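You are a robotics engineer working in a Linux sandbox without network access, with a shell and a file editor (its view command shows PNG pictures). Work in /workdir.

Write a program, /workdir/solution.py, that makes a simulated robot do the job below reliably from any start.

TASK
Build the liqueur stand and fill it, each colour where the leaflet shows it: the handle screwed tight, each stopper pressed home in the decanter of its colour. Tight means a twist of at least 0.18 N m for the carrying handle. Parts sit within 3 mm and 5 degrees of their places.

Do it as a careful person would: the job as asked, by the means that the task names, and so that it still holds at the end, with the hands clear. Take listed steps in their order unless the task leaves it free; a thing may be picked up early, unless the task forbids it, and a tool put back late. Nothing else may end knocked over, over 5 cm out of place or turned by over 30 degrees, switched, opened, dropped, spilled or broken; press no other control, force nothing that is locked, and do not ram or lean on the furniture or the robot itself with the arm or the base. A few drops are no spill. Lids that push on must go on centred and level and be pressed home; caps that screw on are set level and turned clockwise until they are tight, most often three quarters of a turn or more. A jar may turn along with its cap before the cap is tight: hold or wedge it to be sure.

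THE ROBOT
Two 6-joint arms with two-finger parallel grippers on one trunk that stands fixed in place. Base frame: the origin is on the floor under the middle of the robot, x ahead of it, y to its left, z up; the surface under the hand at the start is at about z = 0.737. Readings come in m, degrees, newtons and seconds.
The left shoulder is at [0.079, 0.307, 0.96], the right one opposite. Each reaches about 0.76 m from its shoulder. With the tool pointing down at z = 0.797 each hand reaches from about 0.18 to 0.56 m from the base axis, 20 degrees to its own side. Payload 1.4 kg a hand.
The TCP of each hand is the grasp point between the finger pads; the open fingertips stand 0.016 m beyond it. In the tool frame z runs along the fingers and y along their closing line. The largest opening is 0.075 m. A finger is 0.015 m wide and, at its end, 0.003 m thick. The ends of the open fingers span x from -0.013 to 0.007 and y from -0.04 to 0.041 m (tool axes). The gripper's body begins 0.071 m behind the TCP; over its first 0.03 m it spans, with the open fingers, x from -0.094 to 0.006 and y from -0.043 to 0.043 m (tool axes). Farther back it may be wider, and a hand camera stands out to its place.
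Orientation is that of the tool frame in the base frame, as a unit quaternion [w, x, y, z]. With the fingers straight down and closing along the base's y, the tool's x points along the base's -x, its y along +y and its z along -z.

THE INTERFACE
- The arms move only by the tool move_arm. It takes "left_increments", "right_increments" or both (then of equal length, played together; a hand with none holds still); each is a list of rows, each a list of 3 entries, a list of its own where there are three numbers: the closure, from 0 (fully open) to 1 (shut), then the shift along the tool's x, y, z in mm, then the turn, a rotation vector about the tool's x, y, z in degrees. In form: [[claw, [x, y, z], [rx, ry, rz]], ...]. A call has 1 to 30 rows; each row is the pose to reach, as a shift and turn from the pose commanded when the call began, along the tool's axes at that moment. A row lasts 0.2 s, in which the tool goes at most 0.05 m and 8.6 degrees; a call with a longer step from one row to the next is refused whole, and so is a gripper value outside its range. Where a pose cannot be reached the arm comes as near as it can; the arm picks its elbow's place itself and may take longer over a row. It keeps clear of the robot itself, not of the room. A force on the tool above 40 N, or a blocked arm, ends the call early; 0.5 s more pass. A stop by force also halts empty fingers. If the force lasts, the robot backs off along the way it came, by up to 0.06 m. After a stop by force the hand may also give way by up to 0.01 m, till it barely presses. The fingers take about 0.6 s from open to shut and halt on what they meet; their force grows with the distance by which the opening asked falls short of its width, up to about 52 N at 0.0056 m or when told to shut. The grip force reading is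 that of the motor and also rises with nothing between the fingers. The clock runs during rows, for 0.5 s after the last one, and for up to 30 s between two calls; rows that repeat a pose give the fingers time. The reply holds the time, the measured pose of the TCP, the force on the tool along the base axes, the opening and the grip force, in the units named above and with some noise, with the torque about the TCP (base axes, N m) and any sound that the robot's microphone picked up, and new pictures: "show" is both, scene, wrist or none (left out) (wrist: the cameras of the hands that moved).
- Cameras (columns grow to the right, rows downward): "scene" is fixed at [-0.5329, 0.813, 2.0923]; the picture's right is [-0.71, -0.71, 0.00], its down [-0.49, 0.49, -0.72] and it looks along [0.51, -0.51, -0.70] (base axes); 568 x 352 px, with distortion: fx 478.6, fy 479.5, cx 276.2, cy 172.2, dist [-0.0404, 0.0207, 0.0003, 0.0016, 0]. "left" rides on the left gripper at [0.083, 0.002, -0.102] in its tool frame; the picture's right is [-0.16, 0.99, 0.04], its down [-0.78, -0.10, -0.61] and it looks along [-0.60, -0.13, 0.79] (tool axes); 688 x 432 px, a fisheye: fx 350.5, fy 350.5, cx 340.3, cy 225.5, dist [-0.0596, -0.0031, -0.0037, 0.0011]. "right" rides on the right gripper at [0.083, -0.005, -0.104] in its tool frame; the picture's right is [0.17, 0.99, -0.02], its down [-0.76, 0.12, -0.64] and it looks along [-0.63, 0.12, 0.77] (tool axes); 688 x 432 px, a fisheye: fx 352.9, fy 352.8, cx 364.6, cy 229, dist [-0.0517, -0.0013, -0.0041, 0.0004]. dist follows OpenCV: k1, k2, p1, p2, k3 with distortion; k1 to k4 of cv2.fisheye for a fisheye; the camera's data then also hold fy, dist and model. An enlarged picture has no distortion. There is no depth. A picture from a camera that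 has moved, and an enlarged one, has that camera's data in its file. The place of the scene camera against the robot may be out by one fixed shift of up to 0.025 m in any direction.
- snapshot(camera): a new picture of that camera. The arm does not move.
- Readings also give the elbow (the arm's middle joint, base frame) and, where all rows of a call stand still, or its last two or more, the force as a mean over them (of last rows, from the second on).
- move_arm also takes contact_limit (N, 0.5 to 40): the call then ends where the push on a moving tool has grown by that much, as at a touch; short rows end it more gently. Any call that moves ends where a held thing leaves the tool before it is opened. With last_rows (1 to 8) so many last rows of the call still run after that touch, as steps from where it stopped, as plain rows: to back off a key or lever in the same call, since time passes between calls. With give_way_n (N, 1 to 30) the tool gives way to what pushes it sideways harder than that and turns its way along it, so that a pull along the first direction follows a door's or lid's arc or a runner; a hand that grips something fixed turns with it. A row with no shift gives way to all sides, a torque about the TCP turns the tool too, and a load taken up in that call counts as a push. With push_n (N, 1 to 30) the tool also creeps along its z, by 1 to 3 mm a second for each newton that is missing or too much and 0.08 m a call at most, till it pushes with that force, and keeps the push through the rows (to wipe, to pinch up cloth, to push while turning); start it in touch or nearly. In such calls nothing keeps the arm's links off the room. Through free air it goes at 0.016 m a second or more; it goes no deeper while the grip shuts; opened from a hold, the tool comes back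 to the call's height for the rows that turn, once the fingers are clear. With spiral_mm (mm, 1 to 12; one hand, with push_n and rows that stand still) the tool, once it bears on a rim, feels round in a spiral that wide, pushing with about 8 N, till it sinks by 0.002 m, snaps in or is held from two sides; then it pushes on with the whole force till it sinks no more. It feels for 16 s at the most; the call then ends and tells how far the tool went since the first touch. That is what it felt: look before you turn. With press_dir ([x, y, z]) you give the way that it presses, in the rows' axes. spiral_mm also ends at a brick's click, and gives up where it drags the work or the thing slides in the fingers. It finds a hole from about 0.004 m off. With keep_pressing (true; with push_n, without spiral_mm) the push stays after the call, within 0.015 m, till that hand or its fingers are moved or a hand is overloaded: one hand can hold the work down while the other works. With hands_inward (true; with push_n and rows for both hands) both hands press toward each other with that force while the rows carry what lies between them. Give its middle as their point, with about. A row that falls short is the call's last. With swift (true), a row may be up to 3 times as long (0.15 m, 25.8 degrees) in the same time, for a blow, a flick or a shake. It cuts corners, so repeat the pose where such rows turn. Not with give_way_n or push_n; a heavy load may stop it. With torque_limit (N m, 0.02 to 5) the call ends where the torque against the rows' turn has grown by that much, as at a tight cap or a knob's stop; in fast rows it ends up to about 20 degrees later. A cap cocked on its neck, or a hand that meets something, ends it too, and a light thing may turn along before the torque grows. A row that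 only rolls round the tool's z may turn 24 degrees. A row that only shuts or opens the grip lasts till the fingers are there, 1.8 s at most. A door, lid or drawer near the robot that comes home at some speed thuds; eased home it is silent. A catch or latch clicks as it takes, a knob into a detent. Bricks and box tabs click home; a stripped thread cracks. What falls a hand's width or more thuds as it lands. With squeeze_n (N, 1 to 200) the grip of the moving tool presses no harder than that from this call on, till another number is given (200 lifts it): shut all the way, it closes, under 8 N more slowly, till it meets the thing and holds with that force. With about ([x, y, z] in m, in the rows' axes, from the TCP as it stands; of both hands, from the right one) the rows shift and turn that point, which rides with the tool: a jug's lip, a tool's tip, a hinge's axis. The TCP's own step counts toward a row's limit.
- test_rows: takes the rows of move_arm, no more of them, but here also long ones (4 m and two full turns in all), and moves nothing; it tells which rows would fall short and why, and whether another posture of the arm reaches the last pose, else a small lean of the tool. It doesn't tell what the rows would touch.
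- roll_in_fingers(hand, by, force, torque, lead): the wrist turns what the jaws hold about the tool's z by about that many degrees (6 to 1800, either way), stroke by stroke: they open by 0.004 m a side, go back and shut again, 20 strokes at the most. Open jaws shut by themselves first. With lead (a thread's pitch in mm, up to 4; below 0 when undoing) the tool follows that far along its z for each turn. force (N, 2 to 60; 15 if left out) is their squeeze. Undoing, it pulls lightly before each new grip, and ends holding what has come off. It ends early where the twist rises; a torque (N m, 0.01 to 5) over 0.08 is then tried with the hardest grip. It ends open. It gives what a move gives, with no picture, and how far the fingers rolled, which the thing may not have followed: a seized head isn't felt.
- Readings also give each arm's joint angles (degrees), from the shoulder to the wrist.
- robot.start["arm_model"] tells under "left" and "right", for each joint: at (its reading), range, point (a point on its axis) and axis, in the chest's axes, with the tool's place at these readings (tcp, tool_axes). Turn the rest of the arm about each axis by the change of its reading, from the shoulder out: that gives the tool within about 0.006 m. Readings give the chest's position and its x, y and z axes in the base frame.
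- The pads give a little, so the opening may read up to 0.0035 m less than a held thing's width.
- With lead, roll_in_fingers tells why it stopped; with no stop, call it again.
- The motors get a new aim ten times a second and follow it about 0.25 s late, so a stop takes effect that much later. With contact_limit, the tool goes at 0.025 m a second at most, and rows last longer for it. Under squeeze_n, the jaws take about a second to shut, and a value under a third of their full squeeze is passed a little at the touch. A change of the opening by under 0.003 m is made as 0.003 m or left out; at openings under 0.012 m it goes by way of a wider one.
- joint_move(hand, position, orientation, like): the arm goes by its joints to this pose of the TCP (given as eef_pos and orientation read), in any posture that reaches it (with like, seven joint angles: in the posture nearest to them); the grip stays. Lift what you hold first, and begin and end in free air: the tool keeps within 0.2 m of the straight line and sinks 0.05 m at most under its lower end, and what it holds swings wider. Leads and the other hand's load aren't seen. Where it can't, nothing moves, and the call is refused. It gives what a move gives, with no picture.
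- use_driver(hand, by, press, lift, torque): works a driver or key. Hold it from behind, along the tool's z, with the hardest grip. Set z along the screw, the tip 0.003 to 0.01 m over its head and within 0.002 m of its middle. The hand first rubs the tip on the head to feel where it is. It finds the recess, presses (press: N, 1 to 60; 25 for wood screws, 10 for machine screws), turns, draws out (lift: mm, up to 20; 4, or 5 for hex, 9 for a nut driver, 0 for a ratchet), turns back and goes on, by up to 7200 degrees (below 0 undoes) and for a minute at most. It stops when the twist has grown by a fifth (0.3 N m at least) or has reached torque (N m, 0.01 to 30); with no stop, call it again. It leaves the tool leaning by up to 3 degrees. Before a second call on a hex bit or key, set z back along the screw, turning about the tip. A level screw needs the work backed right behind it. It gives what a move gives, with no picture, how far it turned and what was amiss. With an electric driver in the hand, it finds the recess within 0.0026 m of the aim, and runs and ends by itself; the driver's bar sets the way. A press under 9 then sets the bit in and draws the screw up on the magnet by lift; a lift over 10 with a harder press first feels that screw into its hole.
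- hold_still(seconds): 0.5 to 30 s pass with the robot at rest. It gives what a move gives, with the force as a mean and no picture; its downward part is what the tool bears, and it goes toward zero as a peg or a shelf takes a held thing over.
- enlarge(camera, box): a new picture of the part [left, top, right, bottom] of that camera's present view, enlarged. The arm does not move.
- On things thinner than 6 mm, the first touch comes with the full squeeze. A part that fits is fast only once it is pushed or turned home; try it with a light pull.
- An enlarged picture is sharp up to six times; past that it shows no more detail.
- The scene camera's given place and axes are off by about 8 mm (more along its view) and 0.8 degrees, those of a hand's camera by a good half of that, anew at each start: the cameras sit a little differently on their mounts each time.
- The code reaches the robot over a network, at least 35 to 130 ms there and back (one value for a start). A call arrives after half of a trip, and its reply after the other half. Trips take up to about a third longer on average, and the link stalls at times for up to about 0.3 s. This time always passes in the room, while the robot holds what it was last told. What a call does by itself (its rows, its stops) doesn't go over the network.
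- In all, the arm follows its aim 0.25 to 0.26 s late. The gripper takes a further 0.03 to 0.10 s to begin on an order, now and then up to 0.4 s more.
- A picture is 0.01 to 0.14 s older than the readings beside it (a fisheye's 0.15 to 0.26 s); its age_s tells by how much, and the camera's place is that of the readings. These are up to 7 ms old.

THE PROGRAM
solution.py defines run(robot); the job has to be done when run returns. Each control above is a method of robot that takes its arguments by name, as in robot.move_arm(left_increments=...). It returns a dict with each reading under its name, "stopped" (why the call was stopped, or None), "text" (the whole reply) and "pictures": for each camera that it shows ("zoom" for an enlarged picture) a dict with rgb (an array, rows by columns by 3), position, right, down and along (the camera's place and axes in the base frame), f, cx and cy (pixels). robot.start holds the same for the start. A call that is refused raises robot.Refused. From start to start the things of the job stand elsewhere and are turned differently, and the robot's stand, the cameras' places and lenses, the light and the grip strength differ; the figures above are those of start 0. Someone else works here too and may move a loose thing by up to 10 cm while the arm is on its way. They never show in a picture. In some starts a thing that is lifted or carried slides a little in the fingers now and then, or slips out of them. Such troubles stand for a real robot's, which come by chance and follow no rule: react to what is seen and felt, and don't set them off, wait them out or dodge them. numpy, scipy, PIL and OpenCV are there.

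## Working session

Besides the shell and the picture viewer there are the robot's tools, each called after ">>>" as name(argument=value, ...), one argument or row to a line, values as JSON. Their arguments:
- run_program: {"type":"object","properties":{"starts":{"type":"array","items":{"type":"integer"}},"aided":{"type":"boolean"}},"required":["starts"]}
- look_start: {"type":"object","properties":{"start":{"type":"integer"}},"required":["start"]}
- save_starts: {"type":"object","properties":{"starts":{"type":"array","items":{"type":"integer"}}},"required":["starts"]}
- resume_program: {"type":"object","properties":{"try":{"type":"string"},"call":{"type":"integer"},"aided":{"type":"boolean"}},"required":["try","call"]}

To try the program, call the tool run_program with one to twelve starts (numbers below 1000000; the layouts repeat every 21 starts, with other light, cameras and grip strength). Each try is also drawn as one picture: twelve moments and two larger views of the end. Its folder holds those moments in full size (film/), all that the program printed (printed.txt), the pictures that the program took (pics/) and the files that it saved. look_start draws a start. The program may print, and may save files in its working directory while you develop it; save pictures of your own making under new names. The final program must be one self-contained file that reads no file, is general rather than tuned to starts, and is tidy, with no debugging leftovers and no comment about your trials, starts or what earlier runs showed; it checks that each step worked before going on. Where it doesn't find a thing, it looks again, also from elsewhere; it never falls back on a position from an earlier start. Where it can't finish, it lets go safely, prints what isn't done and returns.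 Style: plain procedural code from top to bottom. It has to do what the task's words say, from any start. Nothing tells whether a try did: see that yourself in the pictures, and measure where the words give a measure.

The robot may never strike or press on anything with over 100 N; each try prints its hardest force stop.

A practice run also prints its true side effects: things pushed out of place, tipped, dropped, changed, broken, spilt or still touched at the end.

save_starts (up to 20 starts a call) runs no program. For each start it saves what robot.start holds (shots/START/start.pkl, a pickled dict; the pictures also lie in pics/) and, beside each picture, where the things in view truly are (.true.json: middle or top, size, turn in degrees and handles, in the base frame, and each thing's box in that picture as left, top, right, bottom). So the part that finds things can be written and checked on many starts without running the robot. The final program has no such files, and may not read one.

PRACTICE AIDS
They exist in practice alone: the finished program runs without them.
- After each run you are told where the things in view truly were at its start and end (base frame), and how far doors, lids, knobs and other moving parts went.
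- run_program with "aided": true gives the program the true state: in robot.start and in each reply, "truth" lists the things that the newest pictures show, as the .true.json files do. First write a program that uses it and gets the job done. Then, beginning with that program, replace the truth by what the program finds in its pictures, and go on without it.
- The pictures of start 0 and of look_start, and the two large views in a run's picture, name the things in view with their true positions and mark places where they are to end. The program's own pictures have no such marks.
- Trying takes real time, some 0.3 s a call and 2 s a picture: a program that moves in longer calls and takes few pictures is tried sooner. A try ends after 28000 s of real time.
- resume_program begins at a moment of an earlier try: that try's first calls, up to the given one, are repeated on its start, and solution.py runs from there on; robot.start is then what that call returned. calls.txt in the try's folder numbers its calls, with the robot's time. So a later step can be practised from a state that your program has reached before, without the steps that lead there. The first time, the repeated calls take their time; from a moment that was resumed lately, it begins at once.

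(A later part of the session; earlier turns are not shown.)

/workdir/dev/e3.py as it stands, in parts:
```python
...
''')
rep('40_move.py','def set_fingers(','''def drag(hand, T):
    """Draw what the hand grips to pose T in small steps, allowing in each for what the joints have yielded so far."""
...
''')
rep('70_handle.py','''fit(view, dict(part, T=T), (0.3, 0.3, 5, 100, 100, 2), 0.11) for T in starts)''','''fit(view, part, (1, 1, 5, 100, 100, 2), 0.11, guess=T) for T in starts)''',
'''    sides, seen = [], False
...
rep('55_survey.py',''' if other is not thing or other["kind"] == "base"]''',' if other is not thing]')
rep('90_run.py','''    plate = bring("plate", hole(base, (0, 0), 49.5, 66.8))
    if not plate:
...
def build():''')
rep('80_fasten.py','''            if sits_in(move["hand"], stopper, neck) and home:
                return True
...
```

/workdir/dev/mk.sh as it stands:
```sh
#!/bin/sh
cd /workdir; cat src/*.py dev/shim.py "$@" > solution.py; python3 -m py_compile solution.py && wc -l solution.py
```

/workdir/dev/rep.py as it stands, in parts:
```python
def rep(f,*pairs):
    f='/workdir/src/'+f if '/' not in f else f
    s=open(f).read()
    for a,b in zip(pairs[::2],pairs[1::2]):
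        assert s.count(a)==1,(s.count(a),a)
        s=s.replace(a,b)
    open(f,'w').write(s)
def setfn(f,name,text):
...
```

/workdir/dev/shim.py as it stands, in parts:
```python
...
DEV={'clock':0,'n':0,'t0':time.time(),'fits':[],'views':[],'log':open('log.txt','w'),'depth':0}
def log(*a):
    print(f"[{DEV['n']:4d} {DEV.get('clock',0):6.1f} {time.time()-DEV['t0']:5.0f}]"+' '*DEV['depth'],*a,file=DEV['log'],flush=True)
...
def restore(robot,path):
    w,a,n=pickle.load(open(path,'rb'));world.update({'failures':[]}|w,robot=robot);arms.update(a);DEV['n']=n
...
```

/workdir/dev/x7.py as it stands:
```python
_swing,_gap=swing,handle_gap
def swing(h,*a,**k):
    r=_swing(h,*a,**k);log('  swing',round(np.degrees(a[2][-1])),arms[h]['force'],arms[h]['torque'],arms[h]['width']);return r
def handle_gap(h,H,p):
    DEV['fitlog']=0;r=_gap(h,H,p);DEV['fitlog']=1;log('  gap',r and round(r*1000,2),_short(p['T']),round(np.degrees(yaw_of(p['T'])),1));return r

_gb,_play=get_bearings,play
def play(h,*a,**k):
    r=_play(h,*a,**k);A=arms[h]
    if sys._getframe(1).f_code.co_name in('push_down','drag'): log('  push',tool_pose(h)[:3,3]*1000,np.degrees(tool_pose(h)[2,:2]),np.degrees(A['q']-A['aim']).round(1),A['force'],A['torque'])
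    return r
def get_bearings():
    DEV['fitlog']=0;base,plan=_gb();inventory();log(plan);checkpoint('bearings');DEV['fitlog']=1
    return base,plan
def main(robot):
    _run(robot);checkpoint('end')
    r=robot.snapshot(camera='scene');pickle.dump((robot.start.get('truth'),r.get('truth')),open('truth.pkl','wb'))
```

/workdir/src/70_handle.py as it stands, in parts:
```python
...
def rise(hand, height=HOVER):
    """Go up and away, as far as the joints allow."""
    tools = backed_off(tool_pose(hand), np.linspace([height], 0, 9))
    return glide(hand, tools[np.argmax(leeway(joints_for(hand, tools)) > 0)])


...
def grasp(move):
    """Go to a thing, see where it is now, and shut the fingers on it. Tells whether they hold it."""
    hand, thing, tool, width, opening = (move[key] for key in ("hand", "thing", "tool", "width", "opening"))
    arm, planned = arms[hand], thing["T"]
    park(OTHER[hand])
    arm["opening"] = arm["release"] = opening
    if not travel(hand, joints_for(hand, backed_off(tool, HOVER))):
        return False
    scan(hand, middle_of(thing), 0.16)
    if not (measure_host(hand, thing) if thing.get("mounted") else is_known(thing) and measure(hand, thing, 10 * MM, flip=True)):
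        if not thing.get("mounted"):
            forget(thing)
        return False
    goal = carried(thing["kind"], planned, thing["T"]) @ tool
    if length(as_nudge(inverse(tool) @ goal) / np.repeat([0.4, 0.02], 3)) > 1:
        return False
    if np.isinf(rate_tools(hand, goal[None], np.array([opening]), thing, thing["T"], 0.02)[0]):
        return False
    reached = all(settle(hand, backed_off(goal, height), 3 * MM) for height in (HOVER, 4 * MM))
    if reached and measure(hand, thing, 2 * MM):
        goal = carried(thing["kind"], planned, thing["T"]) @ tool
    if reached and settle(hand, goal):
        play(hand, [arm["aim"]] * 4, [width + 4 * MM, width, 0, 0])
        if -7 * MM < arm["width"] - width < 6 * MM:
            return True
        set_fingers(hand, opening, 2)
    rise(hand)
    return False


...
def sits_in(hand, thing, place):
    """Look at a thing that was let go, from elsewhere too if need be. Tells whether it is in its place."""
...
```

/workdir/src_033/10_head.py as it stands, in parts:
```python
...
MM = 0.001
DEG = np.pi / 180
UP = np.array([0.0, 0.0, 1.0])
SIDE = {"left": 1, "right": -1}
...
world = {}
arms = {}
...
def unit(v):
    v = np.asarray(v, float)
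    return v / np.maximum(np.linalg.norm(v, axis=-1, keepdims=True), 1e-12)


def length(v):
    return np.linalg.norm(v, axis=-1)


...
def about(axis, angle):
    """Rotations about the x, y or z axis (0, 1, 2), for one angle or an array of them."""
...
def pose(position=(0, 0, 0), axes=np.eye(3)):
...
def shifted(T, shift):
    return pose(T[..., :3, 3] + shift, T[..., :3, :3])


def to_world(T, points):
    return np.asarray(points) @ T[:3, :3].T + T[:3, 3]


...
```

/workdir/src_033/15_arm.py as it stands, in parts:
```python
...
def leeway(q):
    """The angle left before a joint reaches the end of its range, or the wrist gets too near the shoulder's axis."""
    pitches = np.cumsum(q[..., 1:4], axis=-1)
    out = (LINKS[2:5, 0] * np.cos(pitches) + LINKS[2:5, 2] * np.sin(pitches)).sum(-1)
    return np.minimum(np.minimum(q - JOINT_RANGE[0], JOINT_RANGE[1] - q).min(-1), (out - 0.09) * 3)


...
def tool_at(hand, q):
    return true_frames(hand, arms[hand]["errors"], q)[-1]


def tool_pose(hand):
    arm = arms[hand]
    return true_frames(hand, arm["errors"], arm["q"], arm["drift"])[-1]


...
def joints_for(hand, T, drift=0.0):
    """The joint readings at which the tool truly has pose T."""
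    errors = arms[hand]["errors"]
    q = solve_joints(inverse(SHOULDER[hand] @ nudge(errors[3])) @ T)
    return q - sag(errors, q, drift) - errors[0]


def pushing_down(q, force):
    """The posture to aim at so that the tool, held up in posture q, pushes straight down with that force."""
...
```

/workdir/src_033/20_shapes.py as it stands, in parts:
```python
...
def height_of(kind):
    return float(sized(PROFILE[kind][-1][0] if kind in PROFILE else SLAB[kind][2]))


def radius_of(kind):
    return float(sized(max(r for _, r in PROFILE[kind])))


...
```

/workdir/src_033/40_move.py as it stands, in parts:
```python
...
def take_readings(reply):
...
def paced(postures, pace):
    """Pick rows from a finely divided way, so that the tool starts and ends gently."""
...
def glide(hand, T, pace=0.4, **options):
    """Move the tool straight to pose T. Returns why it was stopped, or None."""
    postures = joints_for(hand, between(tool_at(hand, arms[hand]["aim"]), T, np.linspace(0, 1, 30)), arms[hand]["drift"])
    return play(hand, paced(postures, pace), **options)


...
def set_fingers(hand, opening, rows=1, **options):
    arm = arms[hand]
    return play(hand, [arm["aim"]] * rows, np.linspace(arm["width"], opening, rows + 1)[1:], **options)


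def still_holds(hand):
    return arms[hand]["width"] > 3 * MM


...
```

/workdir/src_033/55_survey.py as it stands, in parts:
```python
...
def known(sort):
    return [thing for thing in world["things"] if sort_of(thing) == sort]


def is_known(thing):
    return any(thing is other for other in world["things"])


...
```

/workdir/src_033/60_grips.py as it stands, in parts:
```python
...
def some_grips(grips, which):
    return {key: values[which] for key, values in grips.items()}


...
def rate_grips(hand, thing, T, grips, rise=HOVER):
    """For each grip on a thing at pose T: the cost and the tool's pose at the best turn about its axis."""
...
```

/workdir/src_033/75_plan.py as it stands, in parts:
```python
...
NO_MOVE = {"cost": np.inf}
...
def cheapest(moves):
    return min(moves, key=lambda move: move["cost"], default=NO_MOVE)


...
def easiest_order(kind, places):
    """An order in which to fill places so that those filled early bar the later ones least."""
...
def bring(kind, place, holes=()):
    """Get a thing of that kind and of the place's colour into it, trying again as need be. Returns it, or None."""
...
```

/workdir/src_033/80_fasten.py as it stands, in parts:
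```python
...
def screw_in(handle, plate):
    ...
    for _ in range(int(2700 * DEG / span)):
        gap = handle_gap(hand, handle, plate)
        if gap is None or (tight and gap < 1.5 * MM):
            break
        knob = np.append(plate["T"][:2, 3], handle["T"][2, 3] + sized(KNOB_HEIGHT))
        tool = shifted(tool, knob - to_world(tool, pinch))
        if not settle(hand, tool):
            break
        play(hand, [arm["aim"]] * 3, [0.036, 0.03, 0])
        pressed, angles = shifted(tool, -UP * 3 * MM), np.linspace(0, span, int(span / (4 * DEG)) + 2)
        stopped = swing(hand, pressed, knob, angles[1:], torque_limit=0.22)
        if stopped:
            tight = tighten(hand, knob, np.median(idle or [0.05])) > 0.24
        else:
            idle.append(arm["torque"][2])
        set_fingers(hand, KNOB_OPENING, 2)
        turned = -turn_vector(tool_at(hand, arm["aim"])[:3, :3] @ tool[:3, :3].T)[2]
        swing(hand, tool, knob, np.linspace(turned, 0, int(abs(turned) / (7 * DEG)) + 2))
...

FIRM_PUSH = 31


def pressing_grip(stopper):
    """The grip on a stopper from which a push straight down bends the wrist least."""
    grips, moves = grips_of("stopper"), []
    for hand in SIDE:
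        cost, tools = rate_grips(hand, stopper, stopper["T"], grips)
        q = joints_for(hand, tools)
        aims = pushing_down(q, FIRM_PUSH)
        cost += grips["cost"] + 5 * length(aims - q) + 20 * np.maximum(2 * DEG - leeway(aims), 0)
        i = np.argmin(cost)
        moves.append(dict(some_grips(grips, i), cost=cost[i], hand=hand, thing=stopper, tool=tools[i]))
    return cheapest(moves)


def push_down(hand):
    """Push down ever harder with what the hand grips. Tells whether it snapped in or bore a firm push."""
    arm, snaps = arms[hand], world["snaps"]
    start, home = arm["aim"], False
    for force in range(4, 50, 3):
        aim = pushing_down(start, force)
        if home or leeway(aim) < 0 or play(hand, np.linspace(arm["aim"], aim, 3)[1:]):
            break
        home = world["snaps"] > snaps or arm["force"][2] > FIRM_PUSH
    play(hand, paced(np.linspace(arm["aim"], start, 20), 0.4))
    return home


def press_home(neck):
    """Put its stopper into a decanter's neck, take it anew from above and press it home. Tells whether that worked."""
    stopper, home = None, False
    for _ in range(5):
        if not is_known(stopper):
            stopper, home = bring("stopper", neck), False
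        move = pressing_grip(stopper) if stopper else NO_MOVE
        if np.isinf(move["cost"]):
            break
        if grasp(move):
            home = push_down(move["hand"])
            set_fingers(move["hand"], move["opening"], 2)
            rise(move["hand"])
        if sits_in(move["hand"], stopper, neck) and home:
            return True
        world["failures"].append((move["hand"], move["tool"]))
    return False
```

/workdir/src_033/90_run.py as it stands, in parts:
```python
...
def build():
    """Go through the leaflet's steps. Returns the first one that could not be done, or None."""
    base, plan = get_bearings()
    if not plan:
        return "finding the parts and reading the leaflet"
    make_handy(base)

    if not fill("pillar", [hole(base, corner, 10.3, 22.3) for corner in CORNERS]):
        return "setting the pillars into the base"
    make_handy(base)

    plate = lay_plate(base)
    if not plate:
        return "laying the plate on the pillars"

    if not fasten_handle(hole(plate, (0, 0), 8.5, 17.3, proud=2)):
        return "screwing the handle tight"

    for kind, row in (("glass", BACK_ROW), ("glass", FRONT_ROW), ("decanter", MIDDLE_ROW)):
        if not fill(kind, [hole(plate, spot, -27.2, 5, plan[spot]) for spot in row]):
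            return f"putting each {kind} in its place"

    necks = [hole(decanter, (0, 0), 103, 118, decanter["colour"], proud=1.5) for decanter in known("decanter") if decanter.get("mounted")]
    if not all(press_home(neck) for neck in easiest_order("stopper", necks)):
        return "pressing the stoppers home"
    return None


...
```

View /workdir/v/a.png

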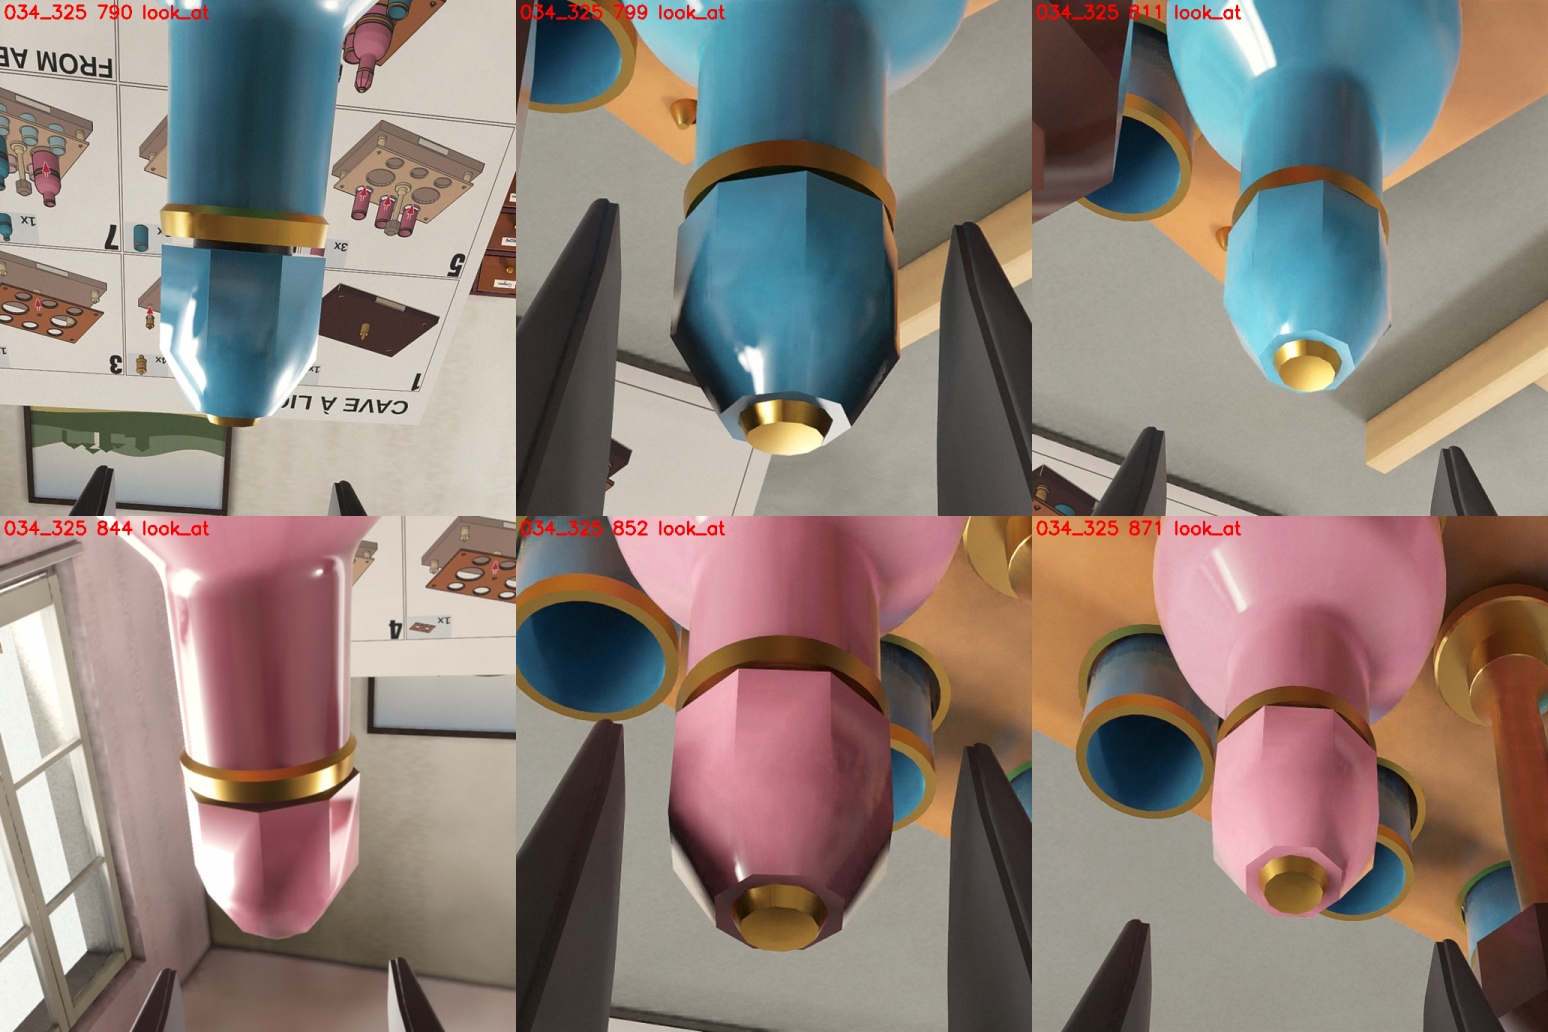

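```bash
cd /workdir/dev; python3 - <<'E'
import re,glob,os
out=[]
for d in sorted(glob.glob('../runs/03*')):
    if not os.path.exists(d+'/log.txt'): continue
    L=open(d+'/log.txt').read().split('\n')
    for i,l in enumerate(L):
        if '> push_down' in l:
            j=next(k for k in range(i,len(L)) if '< push_down' in L[k])
            P=[re.findall(r'\[([^\]]*)\]',l) for l in L[i:j] if ' push [' in l]
            out.append((round(float(P[0][2].split()[0])),d[8:].replace('start',''),L[i][1:5].strip(),'' if any('snap' in l for l in L[i:j]) else 'NONE'))
out.sort()
print([o[0] for o in out]);print(out[:8],out[-4:]);print([o for o in out if o[3]])
E
cat rep.py
```

```text
[-41, -40, -35, -35, -35, -35, -35, -35, -35, -35, -35, -35, -35, -34, -34, -29, -29, -29, -29, -29, -28, -28, -28, -28, -22, -22, -22, -22, -22, -22, -22, -22, -22, -22, -22, -22, -22, -21, -21, -15, -15, -15, -15, -15, -15, -15, -15, -15, -15, -15, -15, -15, -15, -15, -15, -15, -15, -15, -15, -15, -15, -15, -15, -15, -15, -15, -15, -14, -14, -14, -8, -7]
[(-41, '034_332', '717', ''), (-40, '033_232', '669', ''), (-35, '030_172', '674', ''), (-35, '030_187', '724', ''), (-35, '031_193', '694', ''), (-35, '031_203', '627', ''), (-35, '031_206', '722', ''), (-35, '031_208', '764', '')] [(-14, '033_223', '612', 'NONE'), (-14, '034_326', '558', ''), (-8, '032_210', '617', ''), (-7, '032_225', '777', '')]
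[(-29, '030_182', '651', 'NONE'), (-21, '032_225', '707', 'NONE'), (-21, '033_268', '810', 'NONE'), (-15, '031_208', '828', 'NONE'), (-15, '034_325', '854', 'NONE'), (-14, '033_223', '612', 'NONE')]
def rep(f,*pairs):
    f='/workdir/src/'+f if '/' not in f else f
    s=open(f).read()
    for a,b in zip(pairs[::2],pairs[1::2]):
        assert s.count(a)==1,(s.count(a),a)
        s=s.replace(a,b)
    open(f,'w').write(s)
def setfn(f,name,text):
    import re
    f='/workdir/src/'+f if '/' not in f else f
    s=open(f).read()
    m=re.search(r'^def '+name+r'\(.*?(?=^\S|\Z)',s,re.S|re.M) if False else None
    i=s.index('\ndef '+name+'(')+1
    m=re.search(r'\n\n\n(?=\S|\Z)',s[i:])
    j=i+m.end() if m else len(s)
    open(f,'w').write(s[:i]+(text.strip('\n')+'\n\n\n' if text.strip() else '')+s[j:])
```

```bash
cd /workdir/dev; python3 - <<'E'
from rep import *
setfn('80_fasten.py','pressing_grip','''
def pressing_move(stopper):
    """The pose of shut fingers just over a stopper's top from which a push straight down bends the wrist least."""
    tilts, moves = np.arange(4, 57, 4) * DEG, []
    over_top = pose(UP * (height_of("stopper") + 3 * MM), about(1, np.pi - tilts)) @ pose(-FINGER_CORNER)
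    grips = {"T": over_top, "width": 0 * tilts, "opening": 0 * tilts}
    for hand in SIDE:
        cost, tools = rate_grips(hand, stopper, stopper["T"], grips)
        q = joints_for(hand, tools)
        aims = pushing_down(q, FIRM_PUSH)
        cost += 5 * length(aims - q) + 20 * np.maximum(2 * DEG - leeway(aims), 0)
        i = np.argmin(cost)
        moves.append(dict(some_grips(grips, i), cost=cost[i], hand=hand, thing=stopper, tool=tools[i]))
    return cheapest(moves)
''')
setfn('80_fasten.py','push_down','''
def push_down(hand):
    """Set the fingertips on what is just below them and push ever harder, until it snaps in or bears a firm push."""
    arm, snaps = arms[hand], world["snaps"]
    glide(hand, shifted(tool_at(hand, arm["aim"]), -UP * 5 * MM), 0.1)
    start = arm["aim"]
    for force in range(4, 50, 3):
        aim = pushing_down(start, force)
        if leeway(aim) < 0 or play(hand, np.linspace(arm["aim"], aim, 3)[1:]):
            break
        if world["snaps"] > snaps or arm["force"][2] > FIRM_PUSH:
            break
    play(hand, paced(np.linspace(arm["aim"], start, 20), 0.4))
''')
setfn('80_fasten.py','press_home','''
def press_home(neck):
    """Put its stopper into a decanter's neck and press on its top until it snaps home. Tells whether that worked."""
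    stopper, snaps = None, world["snaps"]
    for _ in range(5):
        stopper = stopper if is_known(stopper) else bring("stopper", neck)
        move = pressing_move(stopper) if stopper else NO_MOVE
        if np.isinf(move["cost"]):
            break
        if grasp(move):
            push_down(move["hand"])
            rise(move["hand"])
        if sits_in(move["hand"], stopper, neck) and world["snaps"] > snaps:
            return True
        world["failures"].append((move["hand"], move["tool"]))
    return False
''')
rep('80_fasten.py','FIRM_PUSH = 31\n','FIRM_PUSH = 32\nFINGER_CORNER = np.array([6, 0, 14.5]) * MM\n',
 '        play(hand, [arm["aim"]] * 3, [0.036, 0.03, 0])\n','        shut_on(hand, 2 * radius_of("handle"))\n')
rep('70_handle.py','        play(hand, [arm["aim"]] * 4, [width + 4 * MM, width, 0, 0])\n','        shut_on(hand, width)\n')
rep('40_move.py','def still_holds(hand):','''def shut_on(hand, width):
    """Shut the fingers gently on a thing of that width, and go on if the first touch cuts the call short."""
    if play(hand, [arms[hand]["aim"]] * 4, [width + 4 * MM, width, 0, 0]):
        set_fingers(hand, 0.0, 2)


def still_holds(hand):''')
E
cat > y1.py <<'E'
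_play=play
def play(h,*a,**k):
    r=_play(h,*a,**k);A=arms[h]
    if sys._getframe(1).f_code.co_name in('push_down',): print('  push',(to_world(tool_pose(h),FINGER_CORNER)-DEV['top'])*1000,np.degrees(tool_pose(h)[2,:1]),A['force'],world['snaps'],r or '')
    return r
def main(robot):
    restore(robot,CK);take_readings(robot.start)
    for t in robot.start.get('truth') or []:
        if 'stopper' in t['name'] or 'decanter' in t['name']: print(t['name'],t['centre'],t['foot_top_z'],t['tilt'])
    s=[t for t in known('stopper') if t['colour']==COLOUR and t.get('mounted')][0]
    m=pressing_move(s);h=m['hand'];print(h,m['cost'])
    if grasp(m):
        DEV['top']=to_world(s['T'],UP*height_of('stopper'))
        push_down(h);rise(h)
    print(sits_in(h,s,s['place']),world['snaps'],(s['T'][2,3]+height_of('stopper')-DEV['top'][2])*1000)
E
echo "CK='/workdir/runs/034_start325/ck_872.pkl';COLOUR='pink'" > y0.py; ./mk.sh dev/y0.py dev/y1.py
```

```text
2548 solution.py
```

>>> resume_program(
  try="034_start325",
  call=872,
  aided=true,
)

```text
start 325: the program ran to its end; ended at 1386 s after 16 calls; force stops 0; side effects: none; picture: runs/035_start325/film.png
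truly, at the start (base frame, m): liqueur stand base middle [0.546, -0.149, 0.77], turned -91.0 degrees; brass pillar middle [0.542, 0.047, 0.76], turned -106.0 degrees; brass pillar middle [0.395, 0.107, 0.76], turned -19.0 degrees; brass pillar middle [0.579, 0.325, 0.76], turned -52.0 degrees; brass pillar middle [0.536, 0.231, 0.76], turned -74.0 degrees; gallery plate middle [0.678, 0.12, 0.76], turned 69.0 degrees; opaline glass middle [0.569, -0.345, 0.764], turned -174.0 degrees; opaline glass middle [0.587, -0.407, 0.764], turned 145.0 degrees; opaline glass middle [0.396, -0.328, 0.764], turned 72.0 degrees; opaline glass middle [0.696, -0.225, 0.764], turned -62.0 degrees; opaline glass middle [0.375, -0.46, 0.764], turned -120.0 degrees; opaline glass middle [0.66, -0.594, 0.764], turned -151.0 degrees; opaline decanter middle [0.396, -0.193, 0.796], turned -10.0 degrees; opaline decanter middle [0.642, -0.465, 0.796], turned -20.0 degrees; carrying handle middle [0.557, -0.497, 0.752], turned -111.0 degrees; stopper middle [0.523, 0.146, 0.748], turned 91.0 degrees
truly, at the end (base frame, m): liqueur stand base middle [0.51, -0.151, 0.77], turned -115.0 degrees; brass pillar middle [0.53, -0.277, 0.771], turned -71.0 degrees; brass pillar middle [0.402, -0.218, 0.771], turned -133.0 degrees; brass pillar middle [0.619, -0.083, 0.771], turned -70.0 degrees; brass pillar middle [0.491, -0.024, 0.771], turned -130.0 degrees; gallery plate middle [0.51, -0.151, 0.79], turned 66.0 degrees; opaline glass middle [0.482, -0.072, 0.788], turned 178.0 degrees; opaline glass middle [0.458, -0.127, 0.788], turned -174.0 degrees; opaline glass middle [0.433, -0.181, 0.788], turned -81.0 degrees; opaline glass middle [0.589, -0.119, 0.788], turned -138.0 degrees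; opaline glass middle [0.54, -0.23, 0.788], turned -153.0 degrees; opaline glass middle [0.564, -0.175, 0.788], turned -51.0 degrees; opaline decanter middle [0.486, -0.203, 0.82], turned 22.0 degrees; opaline decanter middle [0.534, -0.099, 0.82], turned 4.0 degrees; carrying handle middle [0.51, -0.151, 0.854], turned 36.0 degrees; stopper middle [0.486, -0.203, 0.886], turned 165.0 degrees
opaline decanter [0.486, -0.203, 0.82] [0.759, 0.881] 0
opaline decanter [0.534, -0.099, 0.82] [0.759, 0.881] 0
stopper [0.486, -0.203, 0.887] [0.867, 0.906] 0
right 0.6271343611126166
  push [-0.53  0.3  -2.58] [-16.01] [2.5 1.  5.9] 1 
  push [-0.74  0.07 -3.09] [-15.62] [-2.2 -0.5  6. ] 1 
  push [-0.44  0.29 -3.69] [-15.49] [-1.9 -0.4  9.6] 1 
  push [-0.76  0.22 -5.4 ] [-15.27] [-1.3  0.1 12.7] 2 
  push [ 0.42  0.07 -1.8 ] [-15.6] [-7.5 -1.4 -1.8] 2 
True 2 -1.3754428814908293
```

```bash
cd /workdir/dev; cat > y2.py <<'E'
_play=play
def play(h,*a,**k):
    r=_play(h,*a,**k);A=arms[h]
    if sys._getframe(1).f_code.co_name in('push_down',):
        d=(to_world(tool_pose(h),FINGER_CORNER)-DEV['top'])*1000;f=unit(tool_pose(h)[:3,2]*[1,1,0])
        DEV['line']+=f" {A['force'][2]:.0f}N({d@f:.1f},{np.cross(f,d)[2]:.1f},{d[2]:.1f})"+(r or '')
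    return r
def pm(stopper,tilt):
    tilts, moves = np.array([tilt]) * DEG, []
    over_top = pose(UP * (height_of("stopper") + 3 * MM), about(1, np.pi - tilts)) @ pose(-FINGER_CORNER)
    grips = {"T": over_top, "width": 0 * tilts, "opening": 0 * tilts}
    for hand in SIDE:
        cost, tools = rate_grips(hand, stopper, stopper["T"], grips)
        q = joints_for(hand, tools)
        aims = pushing_down(q, FIRM_PUSH)
        cost += 5 * length(aims - q) + 20 * np.maximum(2 * DEG - leeway(aims), 0)
        i = np.argmin(cost)
        moves.append(dict(some_grips(grips, i), cost=cost[i], hand=hand, thing=stopper, tool=tools[i]))
    return cheapest(moves)
def main(robot):
    restore(robot,CK);take_readings(robot.start)
    for col,tilt in (('pink',44),('blue',20),('blue',32),('blue',44),('blue',56)):
        s=[t for t in known('stopper') if t['colour']==col and t.get('mounted')][0]
        m=pm(s,tilt);h=m['hand'];DEV['line']=''
        if np.isfinite(m['cost']) and grasp(m):
            DEV['top']=to_world(s['T'],UP*height_of('stopper'))
            push_down(h);rise(h)
        print(col,tilt,h,round(m['cost'],2),DEV['line'],sits_in(h,s,s['place']),world['snaps'])
E
./mk.sh dev/y0.py dev/y2.py
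```

```text
2561 solution.py
```

>>> resume_program(
  try="034_start325",
  call=872,
)

```text
start 325: the program ran to its end; ended at 1485 s after 95 calls; force stops 0; side effects: none; picture: runs/036_start325/film.png
truly, at the start (base frame, m): liqueur stand base middle [0.546, -0.149, 0.77], turned -91.0 degrees; brass pillar middle [0.542, 0.047, 0.76], turned -106.0 degrees; brass pillar middle [0.395, 0.107, 0.76], turned -19.0 degrees; brass pillar middle [0.579, 0.325, 0.76], turned -52.0 degrees; brass pillar middle [0.536, 0.231, 0.76], turned -74.0 degrees; gallery plate middle [0.678, 0.12, 0.76], turned 69.0 degrees; opaline glass middle [0.569, -0.345, 0.764], turned -174.0 degrees; opaline glass middle [0.587, -0.407, 0.764], turned 145.0 degrees; opaline glass middle [0.396, -0.328, 0.764], turned 72.0 degrees; opaline glass middle [0.696, -0.225, 0.764], turned -62.0 degrees; opaline glass middle [0.375, -0.46, 0.764], turned -120.0 degrees; opaline glass middle [0.66, -0.594, 0.764], turned -151.0 degrees; opaline decanter middle [0.396, -0.193, 0.796], turned -10.0 degrees; opaline decanter middle [0.642, -0.465, 0.796], turned -20.0 degrees; carrying handle middle [0.557, -0.497, 0.752], turned -111.0 degrees; stopper middle [0.523, 0.146, 0.748], turned 91.0 degrees
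truly, at the end (base frame, m): liqueur stand base middle [0.511, -0.151, 0.77], turned -115.0 degrees; brass pillar middle [0.619, -0.083, 0.771], turned -70.0 degrees; brass pillar middle [0.491, -0.024, 0.771], turned -130.0 degrees; gallery plate middle [0.51, -0.151, 0.79], turned 66.0 degrees; opaline glass middle [0.482, -0.072, 0.788], turned 178.0 degrees; opaline glass middle [0.458, -0.127, 0.788], turned -174.0 degrees; opaline glass middle [0.433, -0.181, 0.788], turned -81.0 degrees; opaline glass middle [0.589, -0.119, 0.788], turned -138.0 degrees; opaline glass middle [0.564, -0.175, 0.788], turned -51.0 degrees; opaline decanter middle [0.486, -0.203, 0.82], turned 22.0 degrees; opaline decanter middle [0.534, -0.098, 0.82], turned 2.0 degrees; carrying handle middle [0.511, -0.151, 0.854], turned 36.0 degrees; stopper middle [0.486, -0.203, 0.886], turned 165.0 degrees; stopper middle [0.534, -0.098, 0.886], turned 152.0 degrees; plate rest middle [0.674, 0.123, 0.747], turned -102.0 degrees; peg holder middle [0.446, 0.178, 0.747], turned -80.0 degrees
pink 44 right 1.64  7N(-0.3,-0.4,-2.6) 7N(-0.6,-0.1,-3.1) 11N(-1.3,-0.0,-3.9) 12N(-2.3,0.8,-5.9) -1N(0.7,-1.4,-0.7) True 2
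blue 20 left inf  True 2
blue 32 right 1.4  7N(-0.5,-0.3,-2.3) 10N(-0.9,-0.2,-3.4) 14N(-1.0,0.3,-4.2) 15N(-1.7,0.2,-5.1) 20N(-2.8,0.3,-6.1) 20N(-4.4,0.7,-7.9) 23N(-5.6,0.5,-9.6) 24N(-6.1,0.6,-11.8) 23N(-6.8,0.5,-14.8) 28N(-7.2,1.0,-15.7) 32N(-7.5,0.7,-16.3) 36N(-7.9,0.9,-17.2) -1N(0.8,0.4,-1.4) True 2
blue 44 right 1.82  5N(-0.1,-0.1,-2.6) 10N(-1.3,0.5,-3.8) 12N(-1.6,0.5,-4.8) 14N(-2.5,1.3,-6.5) 17N(-3.2,1.7,-7.3) 19N(-3.8,2.4,-8.5) 21N(-5.1,3.2,-10.6) 22N(-5.6,3.5,-13.6) 24N(-6.3,3.9,-16.6) 30N(-7.0,3.7,-17.6) 31N(-7.2,3.8,-18.4) 36N(-7.7,4.1,-19.4) 2N(1.6,-0.5,-1.4) True 2
blue 56 right 2.32  5N(-0.4,0.6,-2.3) 6N(-0.2,0.0,-3.6) 10N(0.2,-0.1,-5.1) 10N(-1.0,0.8,-5.8) 15N(-1.9,0.7,-7.1) 18N(-3.0,1.3,-9.7) 20N(-3.7,1.8,-11.4) 22N(-6.1,4.0,-16.6) 26N(-6.2,5.0,-17.6) 27N(-6.4,4.5,-18.6) 31N(-7.5,5.6,-19.1) 34N(-7.9,5.2,-20.1) 5N(6.8,-0.9,-3.3)stopped in row 1 (right hand): the arm was blocked (hand on something outside); the commanded pose is now the measured one True 2
```

```bash
cd /workdir/dev; cat > tq.py <<'E'
import re,glob,sys,os
import numpy as np
for d in sorted(glob.glob('../runs/0*')):
    if not os.path.exists(d+'/log.txt') or int(d.split('/')[-1][:3])<int(sys.argv[1]): continue
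    L=open(d+'/log.txt').read().split('\n')
    idle=[];ev=[];tot=0;yaws=[];i=0
    for i,l in enumerate(L):
        if ' gap ' in l and 'None' not in l: yaws.append(float(l.split()[-1]));ev.append('g%.1f'%float(l.split('gap')[1].split()[0]))
        if ' swing ' in l:
            a=int(l.split('swing')[1].split()[0]);t=float(re.findall(r'\[([^\]]*)\]',l)[2].split()[2])
            if 'torque_limit' in L[i-1]:
                if 'stopped' in L[i-1]: ev.append(f'STOP{t:.2f}')
                else: idle.append(t);tot+=a
            elif a: ev.append(f'{a}:{t:.2f}')
    if yaws:
        k=next((k for k,e in enumerate(ev) if e.startswith('STOP')),0)
        print(d[8:].replace('start',''),f'turn {tot} idle {np.median(idle):.2f}±{np.std(idle):.2f}',ev[0],' '.join(ev[k-1:]),'dyaw %.1f'%(yaws[-1]-yaws[-2]))
E
python3 tq.py 32 | cut -c1-200
```

```text
032_210 turn 1270 idle 0.09±0.03 g4.6 g-0.5 STOP-0.08 2:0.22 5:0.38 7:0.30 10:0.14 12:0.26 15:0.12 g1.1 dyaw -0.8
032_213 turn 1200 idle 0.08±0.02 g4.2 g-0.2 STOP-0.04 2:0.25 5:0.36 7:0.43 10:0.54 g-0.6 dyaw -0.1
032_217 turn 1344 idle 0.08±0.05 g4.8 g0.1 STOP-0.02 2:0.25 5:0.16 7:0.41 10:0.32 12:0.41 15:0.50 g-0.1 dyaw 0.0
032_220 turn 1651 idle 0.08±0.05 g5.8 g-0.0 STOP-0.28 2:0.23 5:0.17 7:0.33 10:0.22 12:0.28 15:0.38 g-0.1 dyaw -0.3
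032_225 turn 1651 idle 0.10±0.03 g5.5 g0.3 STOP-0.07 2:0.16 5:0.29 7:0.36 10:0.43 12:0.53 g-0.3 dyaw 0.2
032_229 turn 1680 idle 0.07±0.04 g6.0 g-0.0 STOP-0.15 2:0.32 5:0.52 g-0.2 dyaw -0.2
032_247 turn 1397 idle 0.07±0.03 g5.7 g1.6 STOP0.01 2:0.13 5:0.58 g0.0 dyaw 0.1
033_215 turn 1680 idle 0.08±0.06 g5.5 g0.1 STOP-0.03 2:0.23 5:0.28 7:0.46 g-0.4 dyaw 0.0
033_218 turn 1524 idle 0.08±0.03 g5.3 g-0.0 STOP-0.08 2:0.13 5:0.12 7:0.24 10:0.30 12:0.51 g0.3 dyaw 0.2
033_221 turn 1155 idle 0.08±0.01 g4.7 g0.5 STOP-0.21 2:0.14 5:0.36 7:0.49 g-0.2 dyaw 0.1
033_223 turn 1524 idle 0.08±0.04 g6.0 g0.6 STOP-0.09 2:0.23 5:0.29 7:0.49 g-0.3 dyaw -0.4
033_224 turn 1560 idle 0.08±0.07 g5.5 g-0.2 STOP-0.08 2:-0.08 5:-0.02 7:0.05 10:0.10 12:0.07 15:0.19 g-0.0 STOP-0.28 2:0.05 5:0.51 g-0.4 dyaw 0.0
033_228 turn 1350 idle 0.08±0.04 g4.8 g0.2 STOP-0.12 2:0.23 5:0.30 7:0.38 10:0.56 g-0.1 dyaw 0.0
033_232 turn 1232 idle 0.07±0.04 g4.6 g-0.2 STOP-0.03 2:0.28 5:0.37 7:0.35 10:0.23 12:0.24 15:0.11 g-0.2 dyaw -0.3
033_268 turn 1397 idle 0.08±0.04 g5.2 g-0.3 STOP-0.16 2:0.34 5:0.40 7:0.44 g0.3 dyaw 0.0
034_317 turn 1320 idle 0.07±0.04 g5.0 g-0.1 STOP-0.03 2:0.23 5:0.49 g-0.2 dyaw 0.4
034_319 turn 1155 idle 0.06±0.05 g4.0 g0.6 STOP-0.11 2:0.14 5:0.22 7:0.33 10:0.40 12:0.39 15:0.34 g0.1 dyaw -0.5
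034_321 turn 1440 idle 0.08±0.05 g5.1 g-0.1 STOP-0.08 2:0.05 5:0.08 7:0.14 10:0.13 12:0.17 15:-0.05 g-0.0 STOP0.01 2:0.32 5:0.34 7:0.49 g0.0 dyaw -1.2
034_324 turn 1651 idle 0.06±0.03 g5.6 g0.7 STOP0.00 2:0.14 5:0.24 7:0.25 10:0.33 12:0.49 g0.0 dyaw -1.0
034_325 turn 1524 idle 0.07±0.04 g6.1 g0.2 STOP-0.16 2:0.23 5:0.33 7:0.29 10:0.46 g0.1 dyaw -0.4
034_326 turn 1155 idle 0.06±0.03 g4.5 g0.7 STOP-0.01 2:0.25 5:0.47 g-0.1 dyaw -0.1
034_327 turn 1568 idle 0.06±0.04 g5.4 g0.1 STOP-0.15 2:0.28 5:0.37 7:0.40 10:0.43 g0.3 dyaw -0.7
034_329 turn 1440 idle 0.07±0.04 g5.5 g0.3 STOP-0.09 2:0.19 5:0.35 7:0.31 10:0.08 12:0.07 15:0.21 g0.5 dyaw 0.3
034_332 turn 1261 idle 0.08±0.03 g4.8 g-0.5 STOP-0.21 2:0.25 5:0.21 7:0.34 10:0.41 12:0.40 15:0.56 g-0.7 dyaw -1.8
034_335 turn 1524 idle 0.08±0.04 g5.9 g0.0 STOP0.08 2:0.26 5:0.40 7:0.41 10:0.46 g0.2 dyaw 0.0
```

```bash
cd /workdir/runs; for r in 034_start329 033_start232 034_start321; do echo $r; n=$(grep -n 'torque_limit.*stopped' $r/log.txt | head -1 | cut -d: -f1); sed -n "$n,$((n+7))p" $r/log.txt | sed 's/right joints allow.*z of//; s/left joints allow.*z of//' | cut -c20-250; done
```

```text
034_start329
  REPLY {'torque_limit': 0.22} : [70.0, -170.0] / stopped in row 30 (right hand): the torque grew by the amount asked; the commanded pose is now the measured one
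    swing 120 [2.8 2.8 2.6] [-0.01  0.08 -0.09] 0.0324
    swing 2 [-4.1 -4.8  0.3] [0.15 0.03 0.19] 0.0324
    swing 5 [-5.9 -6.5 -0.6] [ 0.19 -0.06  0.35] 0.0322
    swing 7 [-0.5 -2.1  0.7] [0.22 0.07 0.31] 0.0322
    swing 10 [-4.  -4.9 -0.4] [-0.1   0.24  0.08] 0.0317
    swing 12 [-3.1 -4.7 -0.5] [0.11 0.01 0.07] 0.0313
    swing 15 [-4.9 -5.5 -2. ] [ 0.15 -0.03  0.21] 0.0311
033_start232
  REPLY {'torque_limit': 0.22} : [110.0, -120.0] / stopped in row 20 (left hand): the torque grew by the amount asked; the commanded pose is now the measured one
    swing 112 [ 2.  -0.5  0.4] [ 0.1   0.13 -0.03] 0.0319
    swing 2 [-6.8  1.   1.1] [ 0.11 -0.07  0.28] 0.0319
    swing 5 [-7.7  1.7  1.5] [ 0.16 -0.16  0.37] 0.0319
    swing 7 [-6.8  1.4  2.1] [ 0.14 -0.13  0.35] 0.0319
    swing 10 [-4.8  0.4  0.3] [-0.12 -0.02  0.23] 0.0319
    swing 12 [-2.1 -2.3 -0.9] [ 0.09 -0.16  0.24] 0.0316
    swing 15 [-1.3 -1.5 -1.1] [ 0.02 -0.09  0.11] 0.0314
034_start321
  REPLY {'torque_limit': 0.22} : [170.0, -70.0] / stopped in row 6 (right hand): the torque grew by the amount asked; the commanded pose is now the measured one
    swing 120 [-5.5  0.   0.2] [ 0.19 -0.17 -0.08] 0.0308
    swing 2 [-0.8 -1.   0.2] [ 0.05 -0.21  0.05] 0.0307
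    swing 5 [ 3.8 -1.2  2.1] [-0.04 -0.07  0.08] 0.0306
    swing 7 [ 5.4 -0.2  0.7] [0.01 0.03 0.14] 0.0304
    swing 10 [ 5.5  0.1 -0.1] [0.01 0.09 0.13] 0.0301
    swing 12 [-0.9 -0.5 -0.3] [ 0.1  -0.03  0.17] 0.0301
    swing 15 [5.2 0.9 1. ] [-0.03  0.23 -0.05] 0.0297
```

```bash
cd /workdir/dev; python3 - <<'E'
from rep import *
rep('80_fasten.py','np.arange(4, 57, 4)','np.arange(4, 53, 4)')
rep('90_run.py','    if not all(press_home(neck) for neck in easiest_order("stopper", necks)):\n','    pressed = [press_home(neck) for neck in easiest_order("stopper", necks)]\n    if not all(pressed):\n')
E
./mk.sh dev/x7.py; rm -rf /workdir/src_034; cp -r /workdir/src /workdir/src_037
```

```text
2550 solution.py
```

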